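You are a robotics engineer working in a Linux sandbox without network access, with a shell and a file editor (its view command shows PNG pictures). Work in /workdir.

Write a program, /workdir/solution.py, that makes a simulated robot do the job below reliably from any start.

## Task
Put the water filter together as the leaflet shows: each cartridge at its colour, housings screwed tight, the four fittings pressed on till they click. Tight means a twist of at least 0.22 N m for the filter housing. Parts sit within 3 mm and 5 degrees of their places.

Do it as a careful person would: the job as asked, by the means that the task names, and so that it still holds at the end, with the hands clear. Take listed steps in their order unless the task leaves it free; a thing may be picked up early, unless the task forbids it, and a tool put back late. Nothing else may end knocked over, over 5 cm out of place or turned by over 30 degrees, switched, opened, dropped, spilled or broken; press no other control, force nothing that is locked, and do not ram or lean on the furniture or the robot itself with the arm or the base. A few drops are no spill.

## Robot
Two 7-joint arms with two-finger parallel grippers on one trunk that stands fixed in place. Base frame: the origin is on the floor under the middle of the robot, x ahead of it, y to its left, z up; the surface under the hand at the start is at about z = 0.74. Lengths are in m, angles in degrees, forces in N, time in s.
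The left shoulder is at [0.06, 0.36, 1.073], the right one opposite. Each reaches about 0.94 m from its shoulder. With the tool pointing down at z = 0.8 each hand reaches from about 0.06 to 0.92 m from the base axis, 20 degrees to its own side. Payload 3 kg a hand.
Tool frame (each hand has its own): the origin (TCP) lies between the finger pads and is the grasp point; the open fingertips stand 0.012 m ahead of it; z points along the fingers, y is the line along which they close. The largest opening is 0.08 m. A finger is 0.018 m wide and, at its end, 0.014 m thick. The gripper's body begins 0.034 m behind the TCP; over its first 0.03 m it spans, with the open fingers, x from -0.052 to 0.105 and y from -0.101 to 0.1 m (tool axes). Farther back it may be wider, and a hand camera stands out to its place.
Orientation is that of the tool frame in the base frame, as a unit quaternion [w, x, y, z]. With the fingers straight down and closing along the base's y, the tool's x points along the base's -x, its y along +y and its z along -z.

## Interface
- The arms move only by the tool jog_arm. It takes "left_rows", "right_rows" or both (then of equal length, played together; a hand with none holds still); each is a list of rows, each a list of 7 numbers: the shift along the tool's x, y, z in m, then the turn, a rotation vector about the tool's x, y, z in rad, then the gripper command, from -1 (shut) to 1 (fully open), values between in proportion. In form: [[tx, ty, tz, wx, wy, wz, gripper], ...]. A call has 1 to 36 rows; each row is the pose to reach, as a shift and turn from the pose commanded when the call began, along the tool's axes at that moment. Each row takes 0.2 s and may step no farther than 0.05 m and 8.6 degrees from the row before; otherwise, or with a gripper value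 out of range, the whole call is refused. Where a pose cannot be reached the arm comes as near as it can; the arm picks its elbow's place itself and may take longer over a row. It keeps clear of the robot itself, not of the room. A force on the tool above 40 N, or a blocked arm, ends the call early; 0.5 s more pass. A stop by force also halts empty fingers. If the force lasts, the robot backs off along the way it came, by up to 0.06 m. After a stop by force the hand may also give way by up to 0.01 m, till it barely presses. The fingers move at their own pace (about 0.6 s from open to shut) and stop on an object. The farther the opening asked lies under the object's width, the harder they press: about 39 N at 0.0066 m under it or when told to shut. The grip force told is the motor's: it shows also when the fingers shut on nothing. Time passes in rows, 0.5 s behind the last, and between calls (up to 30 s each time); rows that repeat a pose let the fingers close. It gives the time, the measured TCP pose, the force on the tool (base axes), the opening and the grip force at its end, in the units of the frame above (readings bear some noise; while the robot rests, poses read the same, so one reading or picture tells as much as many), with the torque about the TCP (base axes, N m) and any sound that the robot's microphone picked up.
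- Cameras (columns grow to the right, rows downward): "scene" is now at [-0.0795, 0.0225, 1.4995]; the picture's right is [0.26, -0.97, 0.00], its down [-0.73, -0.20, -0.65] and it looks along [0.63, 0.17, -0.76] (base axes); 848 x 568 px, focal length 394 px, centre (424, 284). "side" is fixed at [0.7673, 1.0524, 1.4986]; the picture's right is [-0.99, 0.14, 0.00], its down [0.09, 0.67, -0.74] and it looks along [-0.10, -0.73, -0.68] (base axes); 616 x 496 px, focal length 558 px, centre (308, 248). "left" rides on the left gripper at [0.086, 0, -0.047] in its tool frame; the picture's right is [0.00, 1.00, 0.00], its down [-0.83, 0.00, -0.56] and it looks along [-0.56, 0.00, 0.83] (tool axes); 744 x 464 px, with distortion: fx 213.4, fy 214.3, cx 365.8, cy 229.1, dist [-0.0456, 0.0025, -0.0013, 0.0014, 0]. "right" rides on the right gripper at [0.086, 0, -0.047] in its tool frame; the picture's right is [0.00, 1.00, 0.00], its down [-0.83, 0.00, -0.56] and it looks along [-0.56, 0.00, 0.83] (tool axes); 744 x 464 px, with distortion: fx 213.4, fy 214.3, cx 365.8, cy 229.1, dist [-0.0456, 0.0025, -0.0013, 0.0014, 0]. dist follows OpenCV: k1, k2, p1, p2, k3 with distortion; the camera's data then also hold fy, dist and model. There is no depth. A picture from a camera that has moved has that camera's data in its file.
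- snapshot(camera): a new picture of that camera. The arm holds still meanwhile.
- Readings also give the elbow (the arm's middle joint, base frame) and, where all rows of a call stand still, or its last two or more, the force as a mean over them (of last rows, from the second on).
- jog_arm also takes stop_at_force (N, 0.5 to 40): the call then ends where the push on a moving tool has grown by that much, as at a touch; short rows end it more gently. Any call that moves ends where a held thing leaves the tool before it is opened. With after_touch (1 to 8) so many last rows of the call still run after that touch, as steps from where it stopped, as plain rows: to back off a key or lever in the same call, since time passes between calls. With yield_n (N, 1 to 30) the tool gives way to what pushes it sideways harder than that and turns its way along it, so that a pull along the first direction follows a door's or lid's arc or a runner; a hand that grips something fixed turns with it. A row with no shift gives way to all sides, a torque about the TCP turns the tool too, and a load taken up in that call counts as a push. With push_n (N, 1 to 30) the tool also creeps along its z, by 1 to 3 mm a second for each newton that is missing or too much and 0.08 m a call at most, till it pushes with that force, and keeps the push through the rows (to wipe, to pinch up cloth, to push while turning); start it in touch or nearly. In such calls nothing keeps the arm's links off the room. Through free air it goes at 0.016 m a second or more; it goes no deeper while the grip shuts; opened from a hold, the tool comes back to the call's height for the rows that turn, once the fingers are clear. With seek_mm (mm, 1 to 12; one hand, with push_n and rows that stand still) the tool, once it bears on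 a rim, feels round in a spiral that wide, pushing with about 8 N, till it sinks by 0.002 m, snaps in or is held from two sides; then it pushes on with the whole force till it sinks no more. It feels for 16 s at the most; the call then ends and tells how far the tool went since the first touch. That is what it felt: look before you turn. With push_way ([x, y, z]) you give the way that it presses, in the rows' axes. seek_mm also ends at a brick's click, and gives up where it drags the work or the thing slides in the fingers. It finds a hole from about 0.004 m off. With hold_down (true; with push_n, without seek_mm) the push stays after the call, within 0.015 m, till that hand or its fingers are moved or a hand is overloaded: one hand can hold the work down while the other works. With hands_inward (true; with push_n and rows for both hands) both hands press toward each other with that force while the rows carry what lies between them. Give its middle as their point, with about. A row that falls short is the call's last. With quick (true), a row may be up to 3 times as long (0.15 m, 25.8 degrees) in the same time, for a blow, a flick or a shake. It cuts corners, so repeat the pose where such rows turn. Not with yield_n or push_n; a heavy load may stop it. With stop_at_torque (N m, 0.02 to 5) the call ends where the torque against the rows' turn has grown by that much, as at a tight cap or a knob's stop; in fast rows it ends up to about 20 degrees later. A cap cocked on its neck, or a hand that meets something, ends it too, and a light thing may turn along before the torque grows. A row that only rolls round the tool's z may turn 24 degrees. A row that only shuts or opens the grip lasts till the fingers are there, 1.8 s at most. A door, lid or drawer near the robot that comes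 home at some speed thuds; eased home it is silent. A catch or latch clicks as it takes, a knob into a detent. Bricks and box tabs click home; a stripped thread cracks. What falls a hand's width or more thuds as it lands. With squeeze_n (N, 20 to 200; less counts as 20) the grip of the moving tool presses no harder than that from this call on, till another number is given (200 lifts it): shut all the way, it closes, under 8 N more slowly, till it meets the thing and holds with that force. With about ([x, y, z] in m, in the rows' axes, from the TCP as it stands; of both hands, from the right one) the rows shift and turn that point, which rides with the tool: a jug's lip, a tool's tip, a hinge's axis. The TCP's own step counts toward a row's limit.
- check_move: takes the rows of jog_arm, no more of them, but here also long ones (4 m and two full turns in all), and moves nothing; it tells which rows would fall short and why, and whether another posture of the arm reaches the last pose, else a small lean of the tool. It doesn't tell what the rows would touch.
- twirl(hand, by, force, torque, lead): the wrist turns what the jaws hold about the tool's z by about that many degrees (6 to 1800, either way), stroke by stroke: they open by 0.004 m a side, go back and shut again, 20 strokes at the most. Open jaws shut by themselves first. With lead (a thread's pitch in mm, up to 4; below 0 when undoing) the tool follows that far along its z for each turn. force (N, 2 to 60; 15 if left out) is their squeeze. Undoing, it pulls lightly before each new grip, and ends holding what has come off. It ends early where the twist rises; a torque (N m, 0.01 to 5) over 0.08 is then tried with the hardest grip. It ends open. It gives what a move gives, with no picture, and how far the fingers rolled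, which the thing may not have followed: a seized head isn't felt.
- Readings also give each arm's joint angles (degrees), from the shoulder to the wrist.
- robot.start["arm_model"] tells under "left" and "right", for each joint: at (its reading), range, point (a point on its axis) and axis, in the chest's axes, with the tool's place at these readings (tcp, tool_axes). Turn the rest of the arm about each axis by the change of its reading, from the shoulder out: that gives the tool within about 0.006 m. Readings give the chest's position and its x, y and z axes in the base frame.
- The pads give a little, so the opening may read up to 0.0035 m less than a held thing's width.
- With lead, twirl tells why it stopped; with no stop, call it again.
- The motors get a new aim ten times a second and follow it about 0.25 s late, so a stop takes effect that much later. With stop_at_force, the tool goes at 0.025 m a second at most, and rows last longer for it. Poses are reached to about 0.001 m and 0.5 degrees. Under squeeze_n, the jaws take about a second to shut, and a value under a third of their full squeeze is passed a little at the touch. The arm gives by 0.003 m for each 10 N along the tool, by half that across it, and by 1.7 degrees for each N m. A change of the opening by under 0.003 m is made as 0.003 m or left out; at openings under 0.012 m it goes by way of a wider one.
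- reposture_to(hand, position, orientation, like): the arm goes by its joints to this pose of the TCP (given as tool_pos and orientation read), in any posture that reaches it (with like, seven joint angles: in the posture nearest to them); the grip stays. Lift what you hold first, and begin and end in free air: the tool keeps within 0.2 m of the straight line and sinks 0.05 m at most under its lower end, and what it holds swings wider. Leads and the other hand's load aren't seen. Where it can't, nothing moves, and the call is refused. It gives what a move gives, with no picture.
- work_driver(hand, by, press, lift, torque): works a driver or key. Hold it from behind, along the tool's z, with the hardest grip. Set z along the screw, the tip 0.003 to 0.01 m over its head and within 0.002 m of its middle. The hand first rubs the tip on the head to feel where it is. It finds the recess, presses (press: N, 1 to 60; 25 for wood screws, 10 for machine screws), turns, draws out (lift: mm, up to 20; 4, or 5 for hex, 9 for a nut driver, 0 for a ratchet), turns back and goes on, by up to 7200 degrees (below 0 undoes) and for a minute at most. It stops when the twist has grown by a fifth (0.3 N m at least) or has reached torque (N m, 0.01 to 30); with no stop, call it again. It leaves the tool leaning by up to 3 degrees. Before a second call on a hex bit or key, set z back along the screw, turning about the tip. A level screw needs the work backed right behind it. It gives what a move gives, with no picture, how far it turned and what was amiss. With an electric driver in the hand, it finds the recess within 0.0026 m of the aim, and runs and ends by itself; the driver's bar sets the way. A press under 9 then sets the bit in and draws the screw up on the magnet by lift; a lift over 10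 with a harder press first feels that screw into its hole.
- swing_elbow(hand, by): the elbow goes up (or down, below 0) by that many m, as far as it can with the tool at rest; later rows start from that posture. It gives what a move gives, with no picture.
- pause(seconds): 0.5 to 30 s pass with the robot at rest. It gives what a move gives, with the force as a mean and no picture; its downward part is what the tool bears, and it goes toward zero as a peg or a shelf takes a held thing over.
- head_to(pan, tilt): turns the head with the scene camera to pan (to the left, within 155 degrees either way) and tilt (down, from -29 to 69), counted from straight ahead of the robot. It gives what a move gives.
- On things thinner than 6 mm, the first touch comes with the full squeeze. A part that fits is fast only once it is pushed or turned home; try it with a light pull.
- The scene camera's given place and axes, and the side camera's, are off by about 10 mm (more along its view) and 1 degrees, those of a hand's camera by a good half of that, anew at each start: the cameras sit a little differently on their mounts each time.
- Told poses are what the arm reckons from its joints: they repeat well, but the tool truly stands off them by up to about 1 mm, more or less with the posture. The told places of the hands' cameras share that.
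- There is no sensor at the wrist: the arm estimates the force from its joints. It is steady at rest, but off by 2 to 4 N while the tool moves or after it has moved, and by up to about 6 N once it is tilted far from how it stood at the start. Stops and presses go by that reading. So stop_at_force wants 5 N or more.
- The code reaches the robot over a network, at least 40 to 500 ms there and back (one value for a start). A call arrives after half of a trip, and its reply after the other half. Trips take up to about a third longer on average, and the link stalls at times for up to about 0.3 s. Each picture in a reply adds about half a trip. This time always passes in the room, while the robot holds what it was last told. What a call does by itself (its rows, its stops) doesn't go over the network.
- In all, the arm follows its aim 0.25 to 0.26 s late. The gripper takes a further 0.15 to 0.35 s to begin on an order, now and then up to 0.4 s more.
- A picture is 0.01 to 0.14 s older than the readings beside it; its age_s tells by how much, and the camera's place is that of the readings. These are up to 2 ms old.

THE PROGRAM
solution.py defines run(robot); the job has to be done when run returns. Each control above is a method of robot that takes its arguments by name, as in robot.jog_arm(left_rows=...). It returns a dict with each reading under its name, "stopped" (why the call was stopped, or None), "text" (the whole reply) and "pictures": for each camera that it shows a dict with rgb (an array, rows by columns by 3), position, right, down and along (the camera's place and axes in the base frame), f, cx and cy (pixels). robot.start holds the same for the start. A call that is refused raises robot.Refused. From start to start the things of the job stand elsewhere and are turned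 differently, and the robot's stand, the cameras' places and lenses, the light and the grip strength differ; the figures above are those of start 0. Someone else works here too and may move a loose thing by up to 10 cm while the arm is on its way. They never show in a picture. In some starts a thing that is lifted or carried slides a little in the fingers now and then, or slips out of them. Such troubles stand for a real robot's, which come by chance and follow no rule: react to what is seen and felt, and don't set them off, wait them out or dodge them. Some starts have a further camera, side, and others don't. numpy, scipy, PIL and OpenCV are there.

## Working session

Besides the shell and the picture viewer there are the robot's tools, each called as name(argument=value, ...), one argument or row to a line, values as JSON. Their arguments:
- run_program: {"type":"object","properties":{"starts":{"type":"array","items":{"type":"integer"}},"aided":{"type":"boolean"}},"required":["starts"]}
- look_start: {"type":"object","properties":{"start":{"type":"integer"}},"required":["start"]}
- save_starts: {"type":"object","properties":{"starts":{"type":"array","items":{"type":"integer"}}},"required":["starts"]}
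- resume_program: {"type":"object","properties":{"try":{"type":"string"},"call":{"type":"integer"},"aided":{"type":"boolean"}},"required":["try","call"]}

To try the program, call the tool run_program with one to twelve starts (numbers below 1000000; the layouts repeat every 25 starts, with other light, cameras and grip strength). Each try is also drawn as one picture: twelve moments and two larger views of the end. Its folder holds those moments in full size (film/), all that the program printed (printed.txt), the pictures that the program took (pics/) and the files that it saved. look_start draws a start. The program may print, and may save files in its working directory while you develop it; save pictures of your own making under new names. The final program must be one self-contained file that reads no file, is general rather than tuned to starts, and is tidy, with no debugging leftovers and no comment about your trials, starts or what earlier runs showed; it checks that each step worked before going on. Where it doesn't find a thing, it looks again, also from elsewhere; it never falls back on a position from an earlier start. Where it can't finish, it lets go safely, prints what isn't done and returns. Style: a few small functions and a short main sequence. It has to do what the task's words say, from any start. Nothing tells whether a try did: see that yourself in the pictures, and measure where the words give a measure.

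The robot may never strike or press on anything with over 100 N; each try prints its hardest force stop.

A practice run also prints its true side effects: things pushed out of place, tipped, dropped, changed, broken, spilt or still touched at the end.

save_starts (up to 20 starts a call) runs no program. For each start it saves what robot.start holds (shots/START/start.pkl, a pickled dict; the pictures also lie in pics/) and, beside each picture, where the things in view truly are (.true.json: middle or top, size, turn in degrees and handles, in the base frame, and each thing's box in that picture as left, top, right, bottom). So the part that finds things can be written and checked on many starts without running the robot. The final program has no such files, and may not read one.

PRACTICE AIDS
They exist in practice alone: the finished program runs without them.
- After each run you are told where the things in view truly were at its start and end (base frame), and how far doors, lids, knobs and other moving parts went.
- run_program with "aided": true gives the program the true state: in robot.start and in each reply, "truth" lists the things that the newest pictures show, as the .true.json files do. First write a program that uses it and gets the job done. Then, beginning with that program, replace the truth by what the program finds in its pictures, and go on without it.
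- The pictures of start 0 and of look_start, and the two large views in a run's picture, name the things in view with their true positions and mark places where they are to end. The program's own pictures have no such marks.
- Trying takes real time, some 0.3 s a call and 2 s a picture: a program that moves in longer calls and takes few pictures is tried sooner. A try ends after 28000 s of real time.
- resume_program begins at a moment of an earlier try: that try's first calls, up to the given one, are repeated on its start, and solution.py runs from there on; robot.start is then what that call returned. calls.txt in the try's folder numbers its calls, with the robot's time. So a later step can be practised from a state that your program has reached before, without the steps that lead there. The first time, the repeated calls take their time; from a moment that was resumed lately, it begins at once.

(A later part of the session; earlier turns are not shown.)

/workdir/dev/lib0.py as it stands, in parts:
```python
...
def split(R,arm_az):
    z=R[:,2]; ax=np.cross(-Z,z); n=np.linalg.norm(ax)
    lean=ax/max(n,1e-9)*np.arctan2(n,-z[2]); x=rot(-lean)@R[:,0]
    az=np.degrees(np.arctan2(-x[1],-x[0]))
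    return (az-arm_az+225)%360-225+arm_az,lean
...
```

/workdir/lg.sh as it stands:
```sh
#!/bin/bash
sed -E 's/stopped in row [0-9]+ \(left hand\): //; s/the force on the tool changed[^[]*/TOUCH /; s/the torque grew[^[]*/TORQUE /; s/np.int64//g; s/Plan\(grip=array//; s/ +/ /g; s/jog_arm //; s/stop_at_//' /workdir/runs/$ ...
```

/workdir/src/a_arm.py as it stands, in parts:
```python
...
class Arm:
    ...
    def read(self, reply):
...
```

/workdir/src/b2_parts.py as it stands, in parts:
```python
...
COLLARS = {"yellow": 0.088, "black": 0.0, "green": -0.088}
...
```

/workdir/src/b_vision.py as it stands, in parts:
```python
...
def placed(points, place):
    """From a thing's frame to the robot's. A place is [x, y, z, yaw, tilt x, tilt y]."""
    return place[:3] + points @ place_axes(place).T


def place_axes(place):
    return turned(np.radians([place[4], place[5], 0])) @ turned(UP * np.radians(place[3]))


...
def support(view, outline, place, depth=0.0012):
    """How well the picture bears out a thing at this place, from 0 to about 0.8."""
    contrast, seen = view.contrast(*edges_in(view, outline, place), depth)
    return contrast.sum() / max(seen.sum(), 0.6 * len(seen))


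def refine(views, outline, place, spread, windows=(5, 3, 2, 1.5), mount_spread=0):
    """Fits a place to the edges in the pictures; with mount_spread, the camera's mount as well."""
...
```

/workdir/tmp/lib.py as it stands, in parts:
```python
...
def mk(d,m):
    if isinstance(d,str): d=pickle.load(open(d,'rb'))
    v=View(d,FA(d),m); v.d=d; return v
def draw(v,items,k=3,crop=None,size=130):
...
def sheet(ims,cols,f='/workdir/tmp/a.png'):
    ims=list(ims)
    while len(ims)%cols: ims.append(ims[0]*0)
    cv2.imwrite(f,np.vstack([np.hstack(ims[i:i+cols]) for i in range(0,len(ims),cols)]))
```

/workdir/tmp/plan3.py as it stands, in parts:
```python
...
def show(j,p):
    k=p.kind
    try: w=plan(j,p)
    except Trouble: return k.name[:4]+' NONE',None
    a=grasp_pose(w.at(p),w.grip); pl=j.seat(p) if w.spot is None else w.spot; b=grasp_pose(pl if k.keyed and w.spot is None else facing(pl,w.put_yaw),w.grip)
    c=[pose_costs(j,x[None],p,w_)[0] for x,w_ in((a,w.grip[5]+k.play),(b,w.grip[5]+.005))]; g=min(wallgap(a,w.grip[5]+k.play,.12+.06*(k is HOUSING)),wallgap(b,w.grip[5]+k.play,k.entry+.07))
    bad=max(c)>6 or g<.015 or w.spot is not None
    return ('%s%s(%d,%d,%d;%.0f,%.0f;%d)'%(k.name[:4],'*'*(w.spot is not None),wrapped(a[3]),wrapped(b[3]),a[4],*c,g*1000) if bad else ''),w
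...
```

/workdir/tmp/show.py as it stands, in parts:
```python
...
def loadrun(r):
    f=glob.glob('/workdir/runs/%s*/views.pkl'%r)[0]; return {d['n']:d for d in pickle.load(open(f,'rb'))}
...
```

View /workdir/runs/025_start0/film.png

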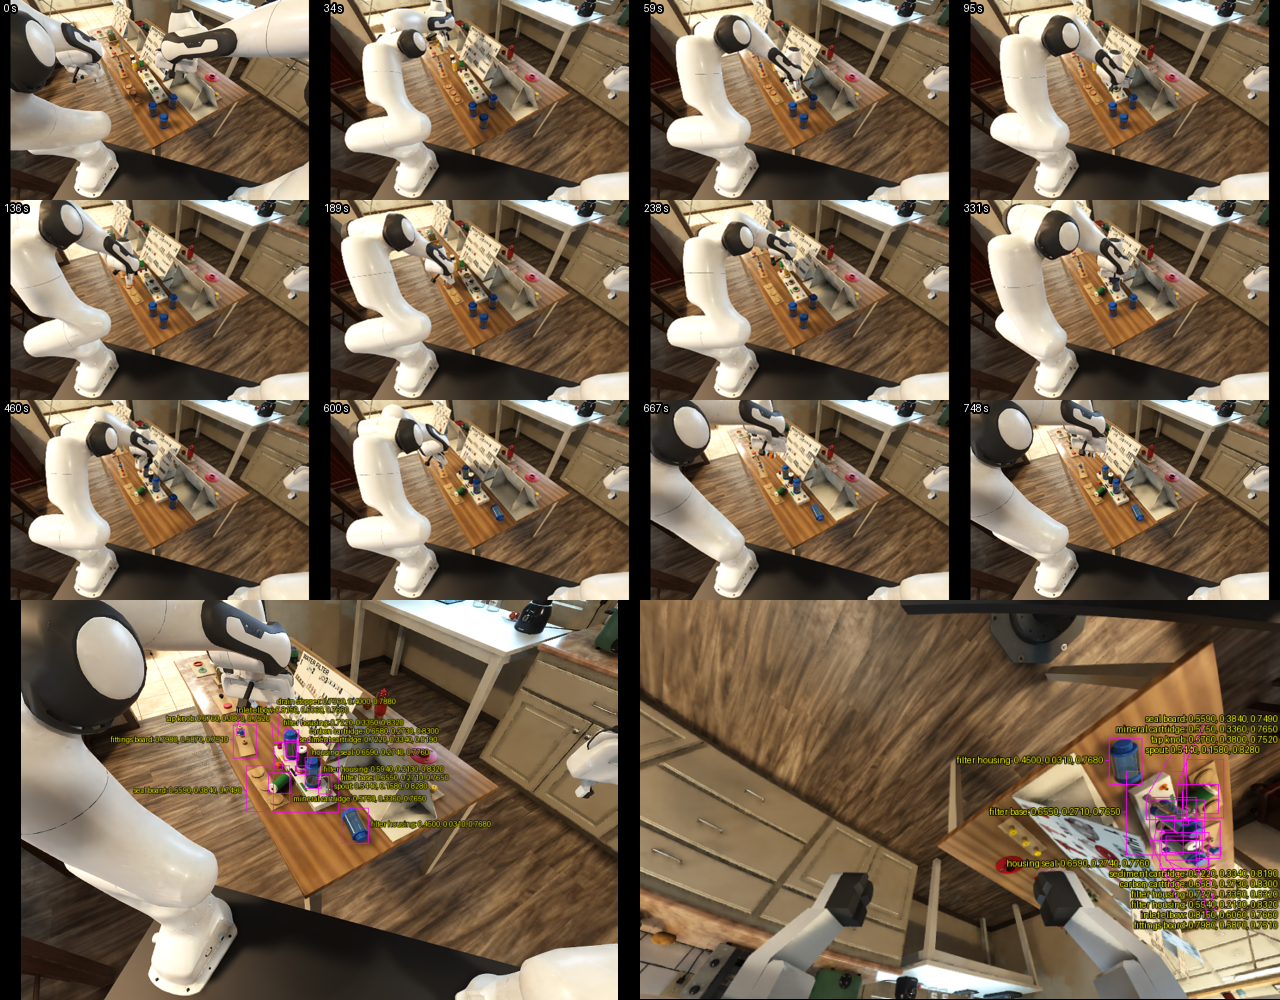

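```bash
cd /workdir; ./lg.sh 025_start4 150 | grep -v "sight \| base True\|TOUCH \[\]" | head -150
```

```text
 11 20 calibrated [ 0.0047 0.0002 0.0091 0.005 0.004 -0.0063] [ 0.6583 0.2819 0.774 45.7899 0. 0. ] err [0.5 0.1 0. ] yaw -0.2 tilt 0 [np.float32(0.46
 17 28 ===== seal [0.088, 0, 0.002, 0]
 17 28 plan [0. 0. 0. 0.0261 0.0103 0.0046] 20 None -40
 26 43 taken 0.0043 [ 0.0007 -0.0261 0.0119]
 30 48 load [ 0.6 0.6 -0.1] [0.2 0.1] 0.97 w 0.0043 sup 0.91 err [-0.1 0.5 0.1] yaw - tilt 0
 32 49 load [0.3 0.8 0.2] [0.3 0.2] 0.96 w 0.0043 sup 0.75 err [0.1 0.1 0.9] yaw - tilt 0
 42 63 press 22 left 0.6 [-1.3 0.9 2. ]
 43 64 ===== seal [0.0, 0, 0.002, 0]
 43 64 plan [0. 0. 0. 0.0261 0.0103 0.0046] -20 None -50
 46 68 MOVED housing seal [0.72, 0.345, 0.776] 162.0 0 from [0.72, 0.345, 0.79]
 52 76 taken 0.0043 [ 0.0004 -0.0261 0.0121]
 55 79 load [ 0.5 1.7 -0. ] [ 0.2 -0.2] 0.96 w 0.0043 sup 0.55 err [-0.5 -0.2 0. ] yaw - tilt 0
 57 80 load [ 0.9 1.4 -0.4] [ 0. -0.6] 0.96 w 0.0043 sup 0.73 err [-0.2 0.1 0.2] yaw - tilt 0
 66 92 press 22 left 8.0 [-0.4 0.4 0. ]
 75 105 press 22 left 0.7 [-1.7 -0.4 1.4]
 76 106 ===== seal [-0.088, 0, 0.002, 0]
 76 106 plan [0. 0. 0. 0.0261 0.0103 0.0046] -40 None -60
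 79 110 MOVED housing seal [0.659, 0.281, 0.776] -170.0 0 from [0.659, 0.282, 0.786]
 85 117 taken 0.0043 [ 0.0003 -0.0261 0.0121]
 88 120 MOVED seal board [0.536, 0.346, 0.749] -141.0 0 from [0.534, 0.342, 0.749]
 88 120 load [ 0.5 1.3 -0.2] [ 0. -0.3] 0.96 w 0.0043 sup 0.83 err [-0.7 0.2 -0.3] yaw - tilt 1
 90 122 load [ 0.6 1.4 -0.2] [-0.1 -0.3] 0.96 w 0.0043 sup 0.69 err [-0.6 0.1 0.4] yaw - tilt 0
 99 132 press 22 left 14.9 [-1.9 1.7 1.4]
 108 146 press 22 left 0.6 [-2.4 1.3 2.2]
 109 147 ===== yellow cartridge [0.088, 0, 0, 0]
 109 147 plan [ 0. 10. 0. 0. 0.08 0.0376] 20 None -50
 112 154 MOVED housing seal [0.597, 0.219, 0.776] -159.0 0 from [0.598, 0.22, 0.791]
 118 162 taken 0.0382 [0.0138 0. 0.0794]
 122 166 load [ 0.4 0.2 -0.5] [-0.1 -0.3] 0.62 w 0.0382 sup 0.63 err [ 0.8 0. -0.2] yaw - tilt 0
 124 168 load [ 0.6 -0.2 -0.4] [-0.2 -0.1] 0.72 w 0.0382 sup 0.73 err [ 1.1 -0.1 -0.4] yaw - tilt 0
 126 173 press 32 left -0.3 [-3. 2.1 5.8]
 128 175 ===== green cartridge [-0.088, 0, 0, 0]
 128 175 plan [ 0. 15. 0. 0. 0.08 0.0376] 0 None -60
 131 180 MOVED sediment cartridge [0.721, 0.345, 0.819] 153.0 0 from [0.719, 0.345, 0.847]
 137 188 taken 0.0374 [0.021 0. 0.0772]
 138 190 {} the held thing left the tool; the commanded pose ['heard: thud'] [0.8781 0.5122 0.9645] [-0.6, 1.6, -0.1] 0.0274
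 138 190 TROUBLE the held thing left the tool; the commanded pose is now the measured one
 142 192 ===== black cartridge [0.0, 0, 0, 0]
 142 192 plan [ 0. 50. -0.005 0. 0.083 0.0376] 10 None -40
 150 203 taken 0.0367 [0.0599 0. 0.0574]
 154 208 load [ 0.6 0.6 -0.1] [0.6 0.1] 0.56 w 0.0367 sup 0.55 err [ 1. -0.7 0.1] yaw - tilt 1
 156 210 load [ 0.5 0.5 -0.1] [ 0.3 -0.1] 0.61 w 0.0367 sup 0.60 err [ 1.3 -0.9 0.6] yaw - tilt 0
 158 215 press 32 left 0.2 [-0.4 2.4 3.5]
 160 217 ===== housing [0.0, 0, 0.004, 0]
 160 217 plan [0. 0. 0. 0. 0.088 0.0543] -70 None -50
 164 222 MOVED carbon cartridge [0.659, 0.282, 0.819] -178.0 0 from [0.658, 0.282, 0.846]
 170 230 taken 0.0544 [-0.0005 0. 0.0875]
 173 234 load [-0.8 -0.2 -0.4] [-0.4 0. ] 0.42 w 0.0544 sup 0.30 err [ 0.8 0.1 -0.4] yaw - tilt 0
 175 235 load [-0.7 0.1 -0.2] [-0.4 -0.1] 0.4 w 0.0544 sup 0.32 err [ 0.7 0.1 -0.2] yaw - tilt 1
 178 242 press 8 left 10.6 [-0.8 1.2 1.7]
 211 309 {'push_n': 10, 'torque': 0.5} TORQUE [] [0.6585 0.2814 0.8691] [1.3, 1.6, 0.7] 0.0536
 215 315 {'push_n': 10, 'torque': 0.5} TORQUE [] [0.6588 0.2817 0.8702] [1.3, 1.8, -0.7] 0.054
 217 318 turned 908.2575047537297
 217 318 ===== housing [0.088, 0, 0.004, 0]
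 217 318 plan [0. 0. 0. 0. 0.088 0.0543] -20 None -90
 220 321 MOVED filter housing [0.658, 0.282, 0.832] 87.0 0 from [0.657, 0.282, 0.931]
 226 330 taken 0.054 [0.001 0. 0.0883]
 229 335 load [-0.7 0.1 -0.1] [-0.3 -0.2] 0.42 w 0.054 sup 0.31 err [ 0.2 0.6 -0.4] yaw - tilt 0
 231 336 load [-0.3 0. -0.1] [-0.2 -0.4] 0.38 w 0.054 sup 0.33 err [ 0.1 -0.2 -0.1] yaw - tilt 1
 234 343 press 8 left 10.5 [ 1. -0.6 1.2]
 267 408 {'push_n': 10, 'torque': 0.5} TORQUE [] [0.7197 0.3447 0.8688] [1.4, 2.0, 0.3] 0.0544
 271 414 {'push_n': 10, 'torque': 0.5} TORQUE [] [0.72 0.3453 0.8701] [1.1, 0.7, -0.5] 0.0544
 273 416 turned 907.3471559500101
 273 416 ===== housing [-0.088, 0, 0.004, 0]
 273 416 plan [0. 0. 0. 0. 0.088 0.0543] -60 None -90
 276 420 MOVED filter housing [0.719, 0.345, 0.832] -37.0 0 from [0.658, 0.282, 0.832]
 282 428 taken 0.054 [0.0004 0. 0.0882]
 285 431 load [-0.5 -0.1 -0.2] [-0.4 -0.1] 0.43 w 0.054 sup 0.38 err [ 0.2 0.1 -0.6] yaw - tilt 0
 287 433 load [-0.5 0.1 0.4] [-0.3 0. ] 0.4 w 0.054 sup 0.38 err [ 0.1 -0.5 0.2] yaw - tilt 0
 290 439 press 8 left 10.8 [0.4 1.1 1.1]
 323 505 {'push_n': 10, 'torque': 0.5} TORQUE [] [0.5965 0.2191 0.8692] [-1.8, -1.0, 2.2] 0.054
 327 510 {'push_n': 10, 'torque': 0.5} TORQUE [] [0.597 0.2191 0.87 ] [0.2, -1.1, 1.4] 0.0536
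 329 513 turned 908.3255133131611
 329 513 ===== stopper [0.158, 0.0237, 0, 0]
 329 513 plan [ 0. 15. 0. 0. 0.027 0.0165] -10 None -70
 333 519 MOVED filter housing [0.596, 0.219, 0.832] 2.0 0 from [0.658, 0.282, 0.832]
 339 526 taken 0.0166 [0.0068 0. 0.0254]
 343 531 load [ 1.4 -0.2 1. ] [-0. 0.] 0.32 w 0.0166 sup 0.05 err [0.7 0.4 1.1] yaw - tilt 0
 345 533 load [-0. -1.8 3.9] [1.3 1.4] 0.44 w 0.0166 sup 0.04 err [0.3 0.1 1.8] yaw - tilt 0
 347 536 {'force': 8} TOUCH ['heard: snap'] [0.7511 0.4118 0.8023] [-1.1, 0.8, -0.4] 0.0166
 347 536 press 8 left 2.0 [-1.1 0.8 -0.4]
 348 539 press 33 left 1.9 [-0.9 0.8 4.1]
 352 545 ===== elbow [0.158, -0.0223, 0, 90]
 352 545 plan [-90. 15. 0.0055 0. 0.031 0.0281] 133 [0.7541 0.587 0.748 0. 0. 0. ] 170
 356 552 MOVED filter base [0.637, 0.272, 0.765] -131.0 0 from [0.655, 0.279, 0.765]
 356 552 MOVED housing seal [0.583, 0.208, 0.776] -156.0 0 from [0.597, 0.219, 0.776]
 356 552 MOVED sediment cartridge [0.698, 0.342, 0.819] 156.0 0 from [0.721, 0.345, 0.819]
 356 552 MOVED housing seal [0.64, 0.275, 0.776] -166.0 0 from [0.659, 0.281, 0.776]
 356 552 MOVED carbon cartridge [0.641, 0.275, 0.819] -174.0 0 from [0.659, 0.282, 0.819]
 356 552 MOVED housing seal [0.698, 0.342, 0.776] 166.0 0 from [0.72, 0.345, 0.776]
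 356 552 MOVED filter housing [0.582, 0.208, 0.832] 5.0 0 from [0.596, 0.219, 0.832]
 356 552 MOVED filter housing [0.64, 0.275, 0.832] 91.0 0 from [0.658, 0.282, 0.832]
 356 552 MOVED filter housing [0.697, 0.342, 0.832] -34.0 0 from [0.719, 0.345, 0.832]
 356 552 MOVED drain stopper [0.725, 0.411, 0.788] 163.0 0 from [0.751, 0.411, 0.812]
 362 560 taken 0.0281 [ 0.0086 -0.0055 0.0303]
 366 564 load [ 0.3 -0.1 -0.5] [0.7 0.2] 0.37 w 0.0281 sup 0.35 err [-0.2 0.2 -0.8] yaw -1.0 tilt 0
 368 566 load [ 0.2 0.1 -0.8] [ 0.2 -0.1] 0.27 w 0.0281 sup 0.26 err [-0.4 0.5 0. ] yaw -1.0 tilt 0
 370 570 press 8 left 0.0 [-0.9 1.7 0.4]
 372 572 plan [90. 20. 0.0055 0. 0.031 0.0281] 170 None 136
 376 580 MOVED inlet elbow [0.75, 0.588, 0.766] -99.0 0 from [0.75, 0.589, 0.792]
 381 584 TROUBLE the grip missed
 385 587 ===== knob [-0.162, 0.0238, 0, 0]
 385 587 plan [ 0. 15. 0. 0. 0.018 0.024] 0 None -20
 394 599 taken 0.0238 [0.005 0. 0.0175]
 398 605 load [-2.9 -0.9 5. ] [2.7 8.6] 0.77 w 0.0238 sup 0.58 err [ 0.5 0.1 -0.3] yaw - tilt 0
 398 605 base False [ 0.6396 0.2753 0.774 49.502 ] sup 0.41 err [0. 0.3 0. ] yaw 0.5 tilt 0
 402 608 load [-4.1 0. 5.7] [2.7 6.1] 0.89 w 0.0238 sup 0.57 err [ 0.2 -0.4 -0.4] yaw - tilt 0
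 404 610 load [-4.9 -0.2 5.9] [2.3 7.5] 0.84 w 0.0238 sup 0.59 err [ 0.2 0.1 -0.3] yaw - tilt 0
 406 613 press 8 left 11.6 [0.4 1.2 1.4]
 409 616 press 8 left 12.2 [2. 2.9 3.1]
 412 620 press 8 left 12.0 [-0.2 0.8 1. ]
 415 623 press 8 left 11.7 [0.1 2.1 1.8]
 418 628 press 8 left 1.1 [1.4 0.9 3.6]
 419 630 {'force': 33} TOUCH ['heard: snap'] [0.5168 0.1677 0.7922] [-1.6, 0.7, 4.3] 0.0238
 419 630 press 33 left -0.0 [-1.6 0.7 4.3]
 421 633 ===== spout [-0.162, -0.022, 0, 90]
 421 633 plan [180. 30. 0.014 0. 0.098 0.0101] 133 None 140
 424 638 MOVED tap knob [0.516, 0.168, 0.784] -157.0 0 from [0.516, 0.167, 0.81]
 424 638 plan [180. 0. 0.014 0. 0.098 0.0101] 122 None 140
 426 640 plan [180. 0. 0.014 0. 0.098 0.0101] 118 None 140
 433 647 TROUBLE the grip missed
```

```bash
cd /workdir; ./lg.sh 025_start21 150 | grep -v "sight \| base True\|TOUCH \[\]\|plan" | head -190
```

```text
 11 24 calibrated [ 0.0011 -0.0023 -0.0121 -0.0024 0.0087 -0.0002] [ 0.6858 0.2708 0.774 40.4531 0. 0. ] err [-0.2 0.2 0. ] yaw 0.5 tilt 0 [np.float32
 17 35 ===== seal [0.088, 0, 0.002, 0]
 26 53 taken 0.0046 [-0. -0.0261 0.0122]
 27 55 {} the held thing left the tool; the commanded pose ['heard: thud'] [0.4823 0.2907 0.8725] [-2.2, 1.2, -0.9] 0.0
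 27 55 TROUBLE the held thing left the tool; the commanded pose is now the measured one
 29 57 {} ['heard: thud'] [0.4822 0.2905 0.8726] [-2.3, 0.2, 0.4] 0.012
 31 59 MOVED housing seal [1.299, -0.516, 0.028] -54.0 90 from [0.595, 0.419, 0.054]
 31 59 ===== seal [-0.088, 0, 0.002, 0]
 33 62 MOVED housing seal [1.324, -0.55, 0.028] -54.0 90 from [1.299, -0.516, 0.028]
 39 73 taken 0.0046 [-0.0002 -0.0261 0.0121]
 42 77 load [ 1. 1.6 -0.9] [-0.3 0.2] 0.94 w 0.0046 sup 0.85 err [-0.6 -0.5 -0.3] yaw - tilt 0
 44 79 load [ 1.1 1.7 -0.9] [-0.5 0. ] 0.94 w 0.0046 sup 0.73 err [-0.2 -1. 0.2] yaw - tilt 0
 53 94 press 22 left 14.1 [ 0.1 -0.1 0.7]
 62 110 press 22 left 0.5 [-2.4 -2.5 3.6]
 63 111 ===== seal [0.0, 0, 0.002, 0]
 66 116 MOVED housing seal [0.62, 0.214, 0.776] 178.0 0 from [0.62, 0.215, 0.79]
 72 126 taken 0.0044 [ 0.0006 -0.0261 0.0119]
 75 130 load [ 0.3 2. -0.4] [ 0. -0.3] 0.97 w 0.0044 sup 0.59 err [-0.9 -0.1 0.1] yaw - tilt 0
 77 132 load [ 0.5 2.2 -0.6] [ 0. -0.2] 0.95 w 0.0044 sup 0.59 err [-0.5 -0.4 0.2] yaw - tilt 0
 86 148 press 22 left 15.6 [-4.1 0.8 7.5]
 95 164 press 22 left 2.6 [-1.9 0.4 2. ]
 104 181 press 22 left 12.2 [-2.6 1.9 6.1]
 113 196 press 22 left 10.0 [-1.3 -1.4 -3.2]
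 114 198 TROUBLE it does not go down the collar
 118 201 ===== yellow cartridge [0.088, 0, 0, 0]
 127 217 taken 0.038 [-0.0001 0. 0.0803]
 131 222 load [ 0.1 -0.5 -0.6] [-0.5 0.5] 0.52 w 0.038 sup 0.50 err [ 0.7 0.7 -0.4] yaw - tilt 0
 133 225 load [-0.1 -0.4 -0.5] [-0.4 0.5] 0.63 w 0.038 sup 0.59 err [ 0. 0.3 -0.2] yaw - tilt 0
 135 231 press 32 left 0.1 [-1.9 -0.2 4.3]
 137 234 ===== black cartridge [0.0, 0, 0, 0]
 140 239 MOVED sediment cartridge [0.755, 0.33, 0.819] -139.0 0 from [0.754, 0.329, 0.847]
 146 250 taken 0.0378 [0.0273 0. 0.0748]
 150 257 load [-0.1 -0.1 -0.3] [-0.3 0.1] 0.49 w 0.0378 sup 0.49 err [0.4 0.3 0.1] yaw - tilt 0
 152 259 load [ 0.1 -0.1 -0.2] [-0.3 -0. ] 0.59 w 0.0378 sup 0.57 err [-0. 0.2 0.5] yaw - tilt 0
 154 265 press 32 left 0.1 [-6. 0.8 3.1]
 156 269 ===== green cartridge [-0.088, 0, 0, 0]
 159 275 MOVED carbon cartridge [0.688, 0.272, 0.819] -171.0 0 from [0.687, 0.272, 0.847]
 165 286 taken 0.0374 [0.051 0. 0.0611]
 169 293 load [ 0.1 -0.2 0.1] [-0.7 0.1] 0.47 w 0.0374 sup 0.45 err [ 1. -0.8 0.2] yaw - tilt 0
 171 295 load [ 0.5 -0.3 0.3] [-0.8 0. ] 0.52 w 0.0374 sup 0.44 err [ 1.2 -0.2 0.5] yaw - tilt 0
 173 301 press 32 left 0.3 [-1. 0.7 0.1]
 175 304 ===== housing [0.088, 0, 0.004, 0]
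 178 309 MOVED mineral cartridge [0.621, 0.215, 0.819] -165.0 0 from [0.62, 0.215, 0.846]
 184 320 taken 0.0541 [0.0001 0. 0.0876]
 187 325 load [-0.4 -0.2 -0.2] [0.2 0.5] 0.42 w 0.054 sup 0.33 err [-0.1 0.3 -0.3] yaw - tilt 0
 189 328 load [-0.8 -0. 0.3] [0.1 0.3] 0.4 w 0.054 sup 0.26 err [-0.1 -0.2 -0.1] yaw - tilt 0
 192 336 press 8 left 10.8 [-0.4 -1.2 2. ]
 225 416 {'push_n': 10, 'torque': 0.5} TORQUE [] [0.7541 0.3285 0.8692] [-0.3, -2.7, 0.6] 0.0543
 229 423 {'push_n': 10, 'torque': 0.5} TORQUE [] [0.754 0.33 0.8697] [0.0, -0.5, 1.2] 0.0541
 231 426 turned 905.617433900379
 231 426 ===== housing [-0.088, 0, 0.004, 0]
 234 431 MOVED filter housing [0.754, 0.33, 0.833] 80.0 0 from [0.753, 0.33, 0.931]
 240 442 taken 0.0545 [0.0003 0. 0.0877]
 241 444 {} the held thing left the tool; the commanded pose [] [0.4351 0.0468 0.9723] [0.6, -0.9, -1.6] 0.0431
 241 444 TROUBLE the held thing left the tool; the commanded pose is now the measured one
 243 446 {} ['heard: thud'] [0.4351 0.0466 0.9724] [0.5, -0.7, -1.3] 0.0549
 245 447 MOVED filter housing [0.215, -0.535, 0.028] 164.0 91 from [0.271, -0.353, 0.137]
 245 447 ===== housing [0.0, 0, 0.004, 0]
 253 460 taken 0.0543 [0.0002 0. 0.0885]
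 256 466 load [-0.9 0.5 0.2] [0.2 0. ] 0.42 w 0.0543 sup 0.26 err [0.4 0.1 0.5] yaw - tilt 1
 258 468 load [-0.9 0.7 0.3] [ 0.2 -0.2] 0.37 w 0.0543 sup 0.24 err [ 0.1 0.2 -0.5] yaw - tilt 1
 261 476 press 8 left 14.6 [-3.2 1.7 1.7]
 264 480 press 8 left 14.6 [-2. -0.9 1.3]
 267 485 press 8 left 14.9 [-1. -0.2 1.3]
 270 489 press 8 left 15.1 [-1.9 0. 2.1]
 273 494 press 8 left 14.9 [-1.7 -1.2 1.3]
 276 498 press 8 left 14.9 [-1.5 -1.9 0.9]
 279 502 press 8 left 14.4 [-1.7 0.1 -0.3]
 282 507 press 8 left 14.5 [1.1 0.6 0.8]
 285 511 press 8 left 16.5 [-1.3 -0.4 -0.1]
 288 516 press 8 left 16.0 [-0.2 0.6 -0.7]
 291 520 press 8 left 15.4 [-3. 0. 1.2]
 294 524 press 8 left 14.7 [-0.9 -1.4 1.3]
 297 529 press 8 left 14.7 [-0.3 0.9 -0.1]
 300 533 press 8 left 14.7 [-0.3 0. 0. ]
 303 538 press 8 left 15.1 [ 1. -1.3 1.1]
 306 542 press 8 left 15.8 [-1.9 -0.7 2.6]
 309 546 press 8 left 15.0 [-2.2 0.2 1. ]
 312 551 press 8 left 14.5 [ 0.2 -0.1 1.7]
 315 556 press 8 left 14.5 [-0.4 0.8 0.6]
 318 560 press 8 left 14.3 [-0.6 -0.2 -0.1]
 321 565 press 8 left 14.9 [-0.8 0.6 2.5]
 324 569 press 8 left 15.0 [-1.6 -0.7 0.8]
 327 573 press 8 left 16.0 [-0.2 -0.2 1.6]
 330 578 press 8 left 15.6 [-0.1 0.3 0.9]
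 333 582 press 8 left 15.7 [ 0.3 -0.6 2.7]
 336 586 press 8 left 16.6 [-0.8 -0.4 2.7]
 339 591 press 8 left 15.9 [-0.7 -0.6 1.7]
 342 595 press 8 left 15.6 [-1.5 -0.6 -0.3]
 345 599 press 8 left 14.4 [-0.7 0.2 1.8]
 348 604 press 8 left 14.0 [-1.3 0. 0.4]
 351 608 press 8 left 14.2 [-1.3 -1. 1.7]
 352 609 TROUBLE it does not go in
 353 609 MOVED housing seal [0.691, 0.273, 0.787] -176.0 20 from [0.687, 0.271, 0.786]
 356 613 ===== stopper [0.158, 0.0237, 0, 0]
 365 630 taken 0.0165 [0.0093 0. 0.0252]
 369 637 load [0.9 1.8 1.3] [-0.2 0.6] 0.22 w 0.0165 sup 0.25 err [0.4 0.5 1.2] yaw - tilt 0
 371 639 load [0.9 0.3 1. ] [-0.2 0. ] 0.25 w 0.0165 sup 0.23 err [-0.1 0.7 2.3] yaw - tilt 0
 373 644 {'force': 8} TOUCH ['heard: snap'] [0.7915 0.3939 0.803 ] [-2.1, 2.1, 2.6] 0.0165
 373 644 press 8 left 2.1 [-2.1 2.1 2.6]
 374 647 press 33 left 2.1 [-3.9 3.2 4.1]
 378 654 ===== elbow [0.158, -0.0223, 0, 90]
 383 665 MOVED filter base [0.664, 0.262, 0.765] -136.0 0 from [0.683, 0.268, 0.765]
 383 665 MOVED housing seal [0.671, 0.265, 0.787] -173.0 19 from [0.687, 0.271, 0.786]
 383 665 MOVED sediment cartridge [0.732, 0.325, 0.819] -135.0 0 from [0.755, 0.33, 0.819]
 383 665 MOVED housing seal [0.604, 0.204, 0.776] -179.0 0 from [0.62, 0.214, 0.776]
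 383 665 MOVED carbon cartridge [0.668, 0.265, 0.819] -168.0 0 from [0.688, 0.272, 0.819]
 383 665 MOVED mineral cartridge [0.604, 0.204, 0.819] -162.0 0 from [0.621, 0.215, 0.819]
 383 665 MOVED filter housing [0.671, 0.267, 0.846] 126.0 6 from [0.683, 0.273, 0.849]
 383 665 MOVED filter housing [0.731, 0.325, 0.833] 83.0 0 from [0.754, 0.33, 0.833]
 383 665 MOVED drain stopper [0.765, 0.391, 0.788] 115.0 0 from [0.792, 0.392, 0.811]
 389 676 taken 0.0279 [ 0.008 -0.0055 0.0301]
 393 681 load [-0.9 0.9 0.5] [-1.4 1.3] 0.38 w 0.0279 sup 0.29 err [-0.7 -1.9 0.1] yaw -0.1 tilt 4
 395 683 load [-1.2 1. 0.4] [-1.5 1.1] 0.31 w 0.0279 sup 0.22 err [-0.6 -1.2 0.6] yaw -0.1 tilt 4
 397 687 press 8 left 13.1 [-0.8 1.1 1. ]
 400 693 press 8 left 1.1 [-2.2 -0.8 2.7]
 406 705 MOVED inlet elbow [0.73, 0.534, 0.766] -100.0 0 from [0.731, 0.535, 0.791]
 412 716 taken 0.0279 [0.0078 0.0055 0.0299]
 416 722 load [-2.8 0.4 2.3] [ 2.4 -1.8] 0.29 w 0.0279 sup 0.21 err [2.3 1.9 0.4] yaw -0.4 tilt 2
 419 729 base False [ 0.6668 0.2646 0.774 43.7204] sup 0.11 err [-0.1 -0.2 0. ] yaw -0.3 tilt 0
 422 737 load [-3.1 0.3 2.6] [ 3.3 -1. ] 0.3 w 0.0279 sup 0.13 err [2. 2. 0.7] yaw -0.1 tilt 2
 425 745 base False [ 0.6669 0.2648 0.774 43.7131] sup 0.16 err [-0. 0. 0.] yaw -0.3 tilt 0
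 428 752 load [-3.1 0.1 3. ] [ 3.8 -1.4] 0.31 w 0.0279 sup 0.17 err [2.5 2. 0.5] yaw -0.2 tilt 2
 431 760 base False [ 0.6668 0.2647 0.774 43.7211] sup 0.15 err [-0.1 -0.1 0. ] yaw -0.3 tilt 0
 434 768 load [-3.2 0.2 2.9] [ 3.5 -1.3] 0.31 w 0.0279 sup 0.17 err [2.7 2.4 1. ] yaw -0.2 tilt 2
 437 775 base False [ 0.6671 0.2646 0.774 43.7306] sup 0.15 err [ 0.2 -0.1 0. ] yaw -0.3 tilt 0
 440 782 load [-3.8 0.8 1.2] [ 2.1 -1.1] 0.23 w 0.0279 sup 0.09 err [3.4 4.1 0.4] yaw -0.2 tilt 4
 443 790 base False [ 0.667 0.2646 0.774 43.7004] sup 0.16 err [ 0.1 -0.1 0. ] yaw -0.3 tilt 0
 443 790 TROUBLE the base does not stay in one place
 445 793 {} ['heard: thud'] [0.5803 0.3606 1.0601] [-0.5, -1.0, 0.0] 0.0399
 447 795 MOVED inlet elbow [0.623, 0.23, 0.787] 50.0 90 from [0.79, 0.36, 0.855]
 447 795 ===== knob [-0.162, 0.0238, 0, 0]
 456 810 taken 0.0234 [0.0034 0. 0.0179]
 460 818 load [ 0.3 0.3 -1. ] [ 0.4 -0. ] 0.54 w 0.0234 sup 0.35 err [ 0.1 -0.3 -0.1] yaw - tilt 0
 462 821 load [ 0. 0.6 -0.6] [ 0.4 -0.1] 0.5 w 0.0234 sup 0.28 err [-0.5 0.1 -0.3] yaw - tilt 0
 464 825 press 8 left 11.3 [-0.8 -1.8 1.5]
 467 830 press 8 left 12.1 [-0.5 -2.2 2.6]
 470 834 press 8 left 12.7 [-0.2 -1.5 0.8]
 473 839 press 8 left 11.8 [-0.5 -0.8 1. ]
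 476 843 press 8 left 11.3 [-0.2 -0.2 2.4]
 479 849 press 8 left 1.4 [ 1.1 -1.2 1.2]
 480 852 {'force': 33} TOUCH ['heard: snap'] [0.5334 0.1704 0.7922] [-1.7, -1.6, 5.3] 0.0236
 480 852 press 33 left -0.0 [-1.7 -1.6 5.3]
 482 855 ===== spout [-0.162, -0.022, 0, 90]
 485 861 MOVED tap knob [0.533, 0.171, 0.784] 95.0 0 from [0.534, 0.17, 0.81]
 491 872 taken 0.0103 [ 0.004 -0. 0.099]
 495 879 load [0.1 2.8 0.2] [-0.4 0.3] 0.01 w 0.0103 sup -0.03 err [ 3. -2.5 1. ] yaw -0.1 tilt 3
 497 882 load [ 0. 2.5 -0.3] [-0.5 -0. ] 0.01 w 0.0103 sup -0.01 err [ 2.8 -2.8 0.6] yaw -0.0 tilt 3
 499 887 press 8 left 0.8 [ 1.8 -2.3 2.3]
 500 890 {'force': 33} TOUCH ['heard: snap'] [0.5588 0.1429 0.8719] [2.4, -2.6, 0.5] 0.0103
 500 890 press 33 left -0.7 [ 2.4 -2.6 0.5]
```

```bash
cd /workdir; ./lg.sh 025_start14 140 | grep -v "sight \| base True\|TOUCH \[\]\|MOVED" | awk '!/load/ || /sup 0.[01]/' | head -120; ./lg.sh 025_start4 170 | sed -n '/^ 372/,/^ 385/p;/^ 421/,$p' | grep -v "TOUCH"
```

```text
 11 20 calibrated [ 0.002 0.0048 -0.0062 0.0065 -0.001 0.0051] [ 0.6851 0.2946 0.774 43.4664 0. 0. ] err [-0.8 -0.1 0. ] yaw 0.5 tilt 0 [np.
 17 29 ===== seal [0.0, 0, 0.002, 0]
 17 29 plan [0. 0. 0. 0.0261 0.0103 0.0046] -30 None -50
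 26 43 taken 0.0047 [ 0.0007 -0.0261 0.0118]
 40 59 press 22 left 12.9 [1.9 1. 5.2]
 49 72 press 22 left 15.8 [-1.3 1.6 4.5]
 58 86 press 22 left 0.6 [ 0.2 -0.6 3. ]
 59 87 ===== seal [0.088, 0, 0.002, 0]
 59 87 plan [0. 0. 0. 0.0261 0.0103 0.0046] -30 None -60
 68 98 taken 0.0046 [-0.0002 -0.0261 0.0118]
 84 117 press 22 left 14.7 [-0.1 0.1 3.6]
 93 129 press 22 left 13.2 [-0.5 -0.1 4.1]
 102 143 press 22 left 12.7 [ 0.3 -0.9 1.1]
 111 156 press 22 left 10.9 [-0.2 -0.6 3.3]
 112 157 TROUBLE it does not go down the collar
 116 160 ===== seal [-0.088, 0, 0.002, 0]
 116 160 plan [0. 0. 0. 0.0261 0.0103 0.0046] -40 None -60
 124 170 taken 0.0046 [ 0.0003 -0.0261 0.0122]
 138 186 press 22 left 12.0 [ 0. -0.3 2.4]
 147 198 press 22 left 14.1 [-0.4 -0.9 2.8]
 156 211 press 22 left 14.1 [ 0.3 -1.1 1.6]
 165 224 press 22 left 10.1 [-1.4 -0.4 3.2]
 166 225 TROUBLE it does not go down the collar
 170 228 ===== yellow cartridge [0.088, 0, 0, 0]
 170 228 plan [0. 0. 0. 0. 0.08 0.0376] -40 None -50
 178 240 taken 0.038 [0.0003 0. 0.0798]
 186 250 press 32 left 0.1 [ 0. -0.6 4.9]
 188 253 ===== green cartridge [-0.088, 0, 0, 0]
 188 253 plan [ 0. 40. 0. 0. 0.08 0.0376] 10 None -60
 197 266 taken 0.0373 [0.0519 0. 0.0618]
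 205 278 press 32 left 0.2 [0. 0.8 1.5]
 207 280 ===== black cartridge [0.0, 0, 0, 0]
 207 280 plan [ 0. -45. 0. 0. 0.08 0.0376] -170 [ 0.8204 0.4819 0.74 -40. 0. 0. ] -90
 217 297 taken 0.0376 [-0.0562 0. 0.0558]
 221 303 load [-0.3 0.6 2. ] [ 0.4 -0.2] 0.23 w 0.0376 sup 0.18 err [-0.9 -1. 0.7] yaw - tilt 0
 223 304 load [0.2 0.2 1.6] [ 0.5 -0.4] 0.2 w 0.0376 sup 0.18 err [-0.4 -1.2 -0. ] yaw - tilt 0
 225 309 press 8 left 0.3 [-1.6 0.2 2.3]
 227 311 plan [0. 0. 0. 0. 0.08 0.0376] -40 None -50
 236 324 taken 0.0379 [0.0005 0. 0.0797]
 244 336 press 32 left 0.3 [ 1.7 -0.4 2.7]
 246 338 ===== housing [0.088, 0, 0.004, 0]
 246 338 plan [0. 0. 0. 0. 0.088 0.0543] -70 None -50
 255 350 taken 0.0545 [-0.0002 0. 0.088 ]
 263 365 press 8 left 10.7 [-0.2 0.8 1.9]
 296 435 {'push_n': 10, 'torque': 0.5} TORQUE [] [0.7484 0.3559 0.8694] [0.8, 0.3, 2.6] 0.0542
 300 440 {'push_n': 10, 'torque': 0.5} TORQUE [] [0.7495 0.3565 0.8698] [2.8, -0.3, 2.2] 0.0544
 302 443 turned 907.8032909034823
 302 443 ===== housing [-0.088, 0, 0.004, 0]
 302 443 plan [0. 0. 0. 0. 0.088 0.0543] -80 None -60
 311 456 taken 0.0545 [-0.0002 0. 0.0881]
 319 469 press 8 left 10.5 [ 0.9 -0.1 2. ]
 326 480 {} the force on the tool passed its limit at 40 N ( [] [0.6207 0.2347 0.8697] [0.1, 0.3, 1.5] 0.0544
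 352 536 {'push_n': 10, 'torque': 0.5} TORQUE [] [0.62 0.2345 0.8693] [1.9, 0.2, 2.0] 0.0544
 356 542 {'push_n': 10, 'torque': 0.5} TORQUE [] [0.6206 0.2353 0.87 ] [1.9, 0.3, 1.5] 0.0539
 358 544 turned 907.6215822930383
 358 544 ===== housing [0.0, 0, 0.004, 0]
 358 544 plan [0. 0. 0. 0. 0.088 0.0543] -60 None -90
 367 556 taken 0.0539 [0.0002 0. 0.0878]
 375 569 press 8 left 10.8 [0.5 0.2 1.5]
 408 634 {'push_n': 10, 'torque': 0.5} TORQUE [] [0.6836 0.2954 0.8684] [-0.6, 0.4, 3.1] 0.0545
 412 640 {'push_n': 10, 'torque': 0.5} TORQUE [] [0.6839 0.2964 0.8702] [1.1, -0.7, 0.8] 0.0544
 414 642 turned 908.6109202182297
 414 642 ===== stopper [0.158, 0.0237, 0, 0]
 414 642 plan [ 0. 15. 0. 0. 0.027 0.0165] 0 None -70
 424 655 taken 0.0167 [0.0072 0. 0.0259]
 428 661 load [ 0.6 -0.2 -0. ] [ 0.2 -0.1] 0.34 w 0.0167 sup 0.17 err [ 0.1 -2.1 0.3] yaw - tilt 1
 430 662 load [ 0.8 -0.1 0.1] [0.1 0.2] 0.33 w 0.0167 sup 0.16 err [ 0.5 -2.5 0.7] yaw - tilt 1
 432 666 press 8 left 2.7 [0.7 0.5 1.9]
 433 669 press 33 left 2.4 [-3.7 -1.3 6.1]
 434 672 {'force': 33} TOUCH ['heard: snap'] [0.7831 0.4203 0.8022] [-2.6, -1.2, 4.6] 0.0166
 434 672 press 33 left 1.3 [-2.6 -1.2 4.6]
 435 675 {} ['heard: pop'] [0.7581 0.4204 0.8021] [7.0, 3.0, 2.8] 0.0168
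 437 677 {} ['heard: snap'] [0.7572 0.4185 0.8021] [1.2, 0.6, 3.2] 0.0218
 438 679 ===== elbow [0.158, -0.0223, 0, 90]
 438 679 plan [-90. 15. 0.0055 0. 0.031 0.0281] 134 [0.7544 0.578 0.748 0. 0. 0. ] 170
 448 694 taken 0.0281 [ 0.0083 -0.0055 0.0297]
 456 704 press 8 left -0.2 [-0.6 -1. 2.4]
 458 706 plan [90. 15. 0.0055 0. 0.031 0.0281] 170 None 133
 468 722 taken 0.0282 [0.0076 0.0055 0.0302]
 475 733 base False [ 0.6664 0.2916 0.774 46.9489] sup 0.12 err [-1.3 -0.3 0. ] yaw -0.1 tilt 0
 481 746 base False [ 0.6667 0.2919 0.774 47.2723] sup 0.12 err [-1. -0. 0.] yaw 0.3 tilt 0
 487 758 base False [ 0.6667 0.2914 0.774 46.9947] sup 0.16 err [-1. -0.5 0. ] yaw -0.0 tilt 0
 493 771 base False [ 0.6669 0.2911 0.774 46.9232] sup 0.15 err [-0.8 -0.8 0. ] yaw -0.1 tilt 0
 499 784 base False [ 0.6662 0.2912 0.774 46.9888] sup 0.13 err [-1.5 -0.7 0. ] yaw -0.0 tilt 0
 499 784 TROUBLE the base does not stay in one place
 501 786 {} ['heard: thud'] [0.5799 0.3597 1.0601] [1.1, -0.1, 2.2] 0.0401
 503 787 ===== knob [-0.162, 0.0238, 0, 0]
 503 787 plan [ 0. -20. 0. 0. 0.018 0.024] -90 None 160
 512 800 taken 0.024 [-0.0057 0. 0.0166]
 520 811 press 8 left 1.3 [-0.5 0.1 2.2]
 521 814 press 33 left -1.7 [-0.4 1.1 4.6]
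 522 817 press 33 left -1.8 [-0.3 2.1 6.9]
 523 819 {'force': 33} the force on the tool passed its limit at 42 N ( [] [0.5378 0.1907 0.7888] [-0.5, 0.7, 5.3] 0.024
 523 819 press 33 left -2.7 [-0.5 0.7 5.3]
 524 822 press 33 left -1.7 [-0.4 1.4 6.5]
 525 825 press 33 left -1.6 [-2.6 0.2 7. ]
 526 827 press 33 left -1.6 [-3.3 -0.3 6.8]
 526 827 TROUBLE it does not click
 530 830 ===== spout [-0.162, -0.022, 0, 90]
 530 830 plan [180. 20. 0.014 0. 0.098 0.0101] 134 None 137
 540 847 taken 0.0103 [0.0197 0. 0.0971]
 548 857 press 8 left 13.9 [-0.1 -0.5 1.1]
 551 862 press 8 left 2.0 [ 1.2 -0.8 3.2]
 552 865 {'force': 33} the force on the tool passed its limit at 48 N ( ['heard: snap'] [0.5638 0.1652 0.8692] [1.6, 0.9, 1.9] 0.0106
 552 865 press 33 left -3.0 [1.6 0.9 1.9]
 372 572 plan [90. 20. 0.0055 0. 0.031 0.0281] 170 None 136
 376 580 MOVED inlet elbow [0.75, 0.588, 0.766] -99.0 0 from [0.75, 0.589, 0.792]
 376 580 sight elbow True [ 0.7557 0.5869 0.748 172.1769 0. 0. ] sup 0.46 err [ 0.2 -0.3 0. ] yaw 1.2 tilt 0
 378 581 sight elbow True [ 0.756 0.5873 0.748 172.7446 0. 0. ] sup 0.49 err [ 0.5 -0. 0. ] yaw 1.7 tilt 0
 381 584 TROUBLE the grip missed
 385 587 ===== knob [-0.162, 0.0238, 0, 0]
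 421 633 ===== spout [-0.162, -0.022, 0, 90]
 421 633 plan [180. 30. 0.014 0. 0.098 0.0101] 133 None 140
 424 638 MOVED tap knob [0.516, 0.168, 0.784] -157.0 0 from [0.516, 0.167, 0.81]
 424 638 sight spout False [ 0.8394 0.6659 0.748 133.0649 -0.9278 -2.8871] sup 0.09 err [ 0.4 -2.1 1.2] yaw 1.1 tilt 6
 424 638 sight spout True [ 0.8112 0.5594 0.748 121.9413 -1.2986 1.1608] sup 0.18 err [ -21.5 -106.3 1.8] yaw -10.1 tilt 6
 424 638 plan [180. 0. 0.014 0. 0.098 0.0101] 122 None 140
 426 640 sight spout False [ 0.8112 0.5594 0.748 121.9413 -1.2986 1.1608] sup 0.01 err [ -21.5 -106.3 1.8] yaw -10.1 tilt 6
 426 640 sight spout True [ 0.8381 0.5173 0.748 118.1374 1.2242 0.2272] sup 0.32 err [ 5.6 -150.3 2.3] yaw -13.9 tilt 6
 426 640 plan [180. 0. 0.014 0. 0.098 0.0101] 118 None 140
 428 642 sight spout True [ 0.8414 0.5152 0.748 124.6088 2.0432 0.1142] sup 0.32 err [ 7.1 -154.1 2.5] yaw -7.4 tilt 6
 430 643 sight spout True [ 0.8396 0.5155 0.748 125.7489 1.7458 0.4017] sup 0.24 err [ 5.3 -153.7 2.4] yaw -6.3 tilt 6
 433 647 TROUBLE the grip missed
```

```bash
cd /workdir; cat tmp/show.py; cat tmp/lib.py; ls runs/025_start21; head -50 runs/025_start21/calls.txt | cut -c1-200
```

```text
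import sys
exec(open('/workdir/tmp/lib.py').read())
KINDS={k.name:k for st in LEAFLET for k,_ in st}
def loadrun(r):
    f=glob.glob('/workdir/runs/%s*/views.pkl'%r)[0]; return {d['n']:d for d in pickle.load(open(f,'rb'))}
if __name__=='__main__':
    D=loadrun(sys.argv[1]); size=int(sys.argv[2]); ims=[]
    for n in sys.argv[3:]:
        d=D[int(n)]; v=mk(d,d['mount']); p=d['load'] if d['load'] is not None else d['place']
        if size==0: ims.append(np.ascontiguousarray(d['rgb'][::-1,::-1,::-1])); continue
        it=[(KINDS[d['part']].outline,p)] if p is not None and os.environ.get('O') else []
        ims.append(cv2.resize(draw(v,it,3,d['tool'][0]+d['tool'][1][:,2]*float(os.environ.get('Z',.03)),size),(500,500),interpolation=cv2.INTER_AREA))
    sheet(ims,min(len(ims),3 if size else 2))
import pickle,glob,time,sys,os
os.environ['OPENBLAS_NUM_THREADS']='1'
exec(''.join(open('/workdir/src/'+f).read() for f in('a_arm.py','b_vision.py','b2_parts.py','c_plan.py','d_find.py','e_steps.py')))
np.set_printoptions(precision=4,suppress=True,linewidth=170)
class FA:
    def __init__(s,d): s.position,s.axes=d['tool']; s.width=d['w']
def mk(d,m):
    if isinstance(d,str): d=pickle.load(open(d,'rb'))
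    v=View(d,FA(d),m); v.d=d; return v
def draw(v,items,k=3,crop=None,size=130):
    im=cv2.resize((v.rgb*(.6+.4*v.free[...,None])).astype(np.uint8)[...,::-1],None,fx=k,fy=k,interpolation=cv2.INTER_CUBIC)
    for o,p in items:
        e,pt=edges_in(v,o,p); mid,inw=v.normals(e); f,ok=v.trace(e,pt,1.5)
        for q,n,g in zip(mid,inw,ok):
            P=lambda q:tuple(np.round((q+.5)*k-.5).astype(int).clip(-9999,9999).tolist())
            cv2.line(im,P(q),P(q+n*.8),(255,255,0),1); cv2.circle(im,P(q),1,(0,255,0) if g.any() else (255,0,255),-1)
    if crop is not None:
        c=(v.pixels(np.array(crop))*k).astype(int); s=size*k//2; im=np.pad(im,((s,s),(s,s),(0,0))); c=np.clip(c,0,np.array(im.shape[1::-1])-2*s); im=im[c[1]:c[1]+2*s,c[0]:c[0]+2*s]
    return im[::-1,::-1].copy()
def sheet(ims,cols,f='/workdir/tmp/a.png'):
    ims=list(ims)
    while len(ims)%cols: ims.append(ims[0]*0)
    cv2.imwrite(f,np.vstack([np.hstack(ims[i:i+cols]) for i in range(0,len(ims),cols)]))
calls.txt
film
film.png
log.txt
pics
printed.txt
solution.py
views.pkl
1 1.6 s jog_arm
2 5.4 s jog_arm
3 8.1 s jog_arm
4 8.5 s snapshot
5 11.7 s jog_arm
6 12.1 s snapshot
7 17.3 s jog_arm
8 19.2 s jog_arm
9 19.5 s snapshot
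10 24.0 s jog_arm
11 24.4 s snapshot
12 26.6 s jog_arm
13 27.0 s snapshot
14 29.9 s jog_arm
15 30.3 s snapshot
16 34.8 s jog_arm
17 35.2 s snapshot
18 41.1 s jog_arm
19 42.4 s jog_arm
20 42.8 s snapshot
21 44.5 s jog_arm
22 44.9 s snapshot
23 46.6 s jog_arm
24 49.2 s jog_arm
25 51.5 s jog_arm
26 53.4 s jog_arm
27 54.9 s jog_arm
28 55.3 s snapshot
29 57.2 s jog_arm
30 58.7 s jog_arm
31 59.1 s snapshot
32 62.1 s jog_arm
33 62.5 s snapshot
34 64.3 s jog_arm
35 64.8 s snapshot
36 66.4 s jog_arm
37 69.0 s jog_arm
38 70.7 s jog_arm
39 72.7 s jog_arm
40 74.1 s jog_arm
41 76.6 s jog_arm
42 77.0 s snapshot
43 78.8 s jog_arm
44 79.2 s snapshot
45 81.3 s jog_arm
46 82.7 s jog_arm
47 84.2 s jog_arm
48 86.2 s jog_arm
49 87.5 s jog_arm
50 87.9 s snapshot
```

```bash
cd /workdir; cat > tmp/sealchk.py <<'E'
exec(open('/workdir/tmp/show.py').read().split("if __name__")[0])
ims=[]
for r in ['025_start0','025_start4','025_start14','025_start21']:
    D=loadrun(r)
    for n,d in D.items():
        if d['part']=='seal' and d['load'] is None and d['base'] is not None and abs(d['tool'][0][2]-.82)<.002 and abs(d['w']-.066)<.004:
            v=mk(d,d['mount']); b=d['base']; b=refine([v],base_outline,b,[0.01, 0.01, 0, 3, 0, 0],(3,2,1.5))
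            loc=(d['tool'][0]-b[:3])@place_axes(b); x=min(COLLARS.values(),key=lambda x:abs(x-loc[0]))
            g=np.r_[placed(np.array([x,0,.015]),b),0,0,0]
            p=refine([v],seal_outline,g,[.004,.004,.004,0,8,8],(10,6,4,2,1.5,1.5))
            t=min([t for t in d['truth'] if t['name']=='housing seal'],key=lambda t:np.linalg.norm(t['centre']-g[:3]))
            print(r,n,((p-g)[:3]@place_axes(b)*1000).round(1),p[4:].round(1),round(support(v,seal_outline,p),2),t['centre'],t['tilt'])
            ims.append(cv2.resize(draw(v,[],3,g[:3],230),(400,400),interpolation=cv2.INTER_AREA))
sheet(ims,4)
E
python tmp/sealchk.py
```

```text
025_start0 37 [ 0.4 -0.   1.7] [0.2 0.3] 0.94 [0.612, 0.221, 0.79] 0
025_start0 93 [ 1.   0.2 -0.3] [-4.4  4.1] 0.83 [0.745, 0.337, 0.788] 6
025_start0 126 [ 0.3  0.6 -2.8] [-13.6   8. ] 0.74 [0.679, 0.279, 0.785] 16
025_start4 39 [ 0.7 -0.2  0.9] [-0.4 -0.2] 0.96 [0.72, 0.345, 0.79] 0
025_start4 63 [ 0.4 -0.2 -2.8] [-5.9  8.9] 0.65 [0.659, 0.282, 0.786] 11
025_start4 96 [1.3 0.  1.7] [-0.4  0.4] 0.91 [0.598, 0.22, 0.791] 0
025_start14 37 [ 0.7 -1.1 -2.7] [16.2 10.9] 0.49 [0.686, 0.294, 0.786] 20
025_start14 81 [ 0.4 -0.6  2. ] [-0.   0.5] 0.96 [0.751, 0.355, 0.791] 1
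025_start14 135 [ 0.  -0.5 -1.9] [9.6 6.6] 0.46 [0.622, 0.234, 0.785] 15
025_start21 50 [1.3 0.1 1.6] [-0.4  0.5] 0.92 [0.62, 0.215, 0.79] 0
025_start21 83 [ 1.1 -0.5 -2.9] [-2.8 19.7] 0.58 [0.687, 0.271, 0.786] 20
```

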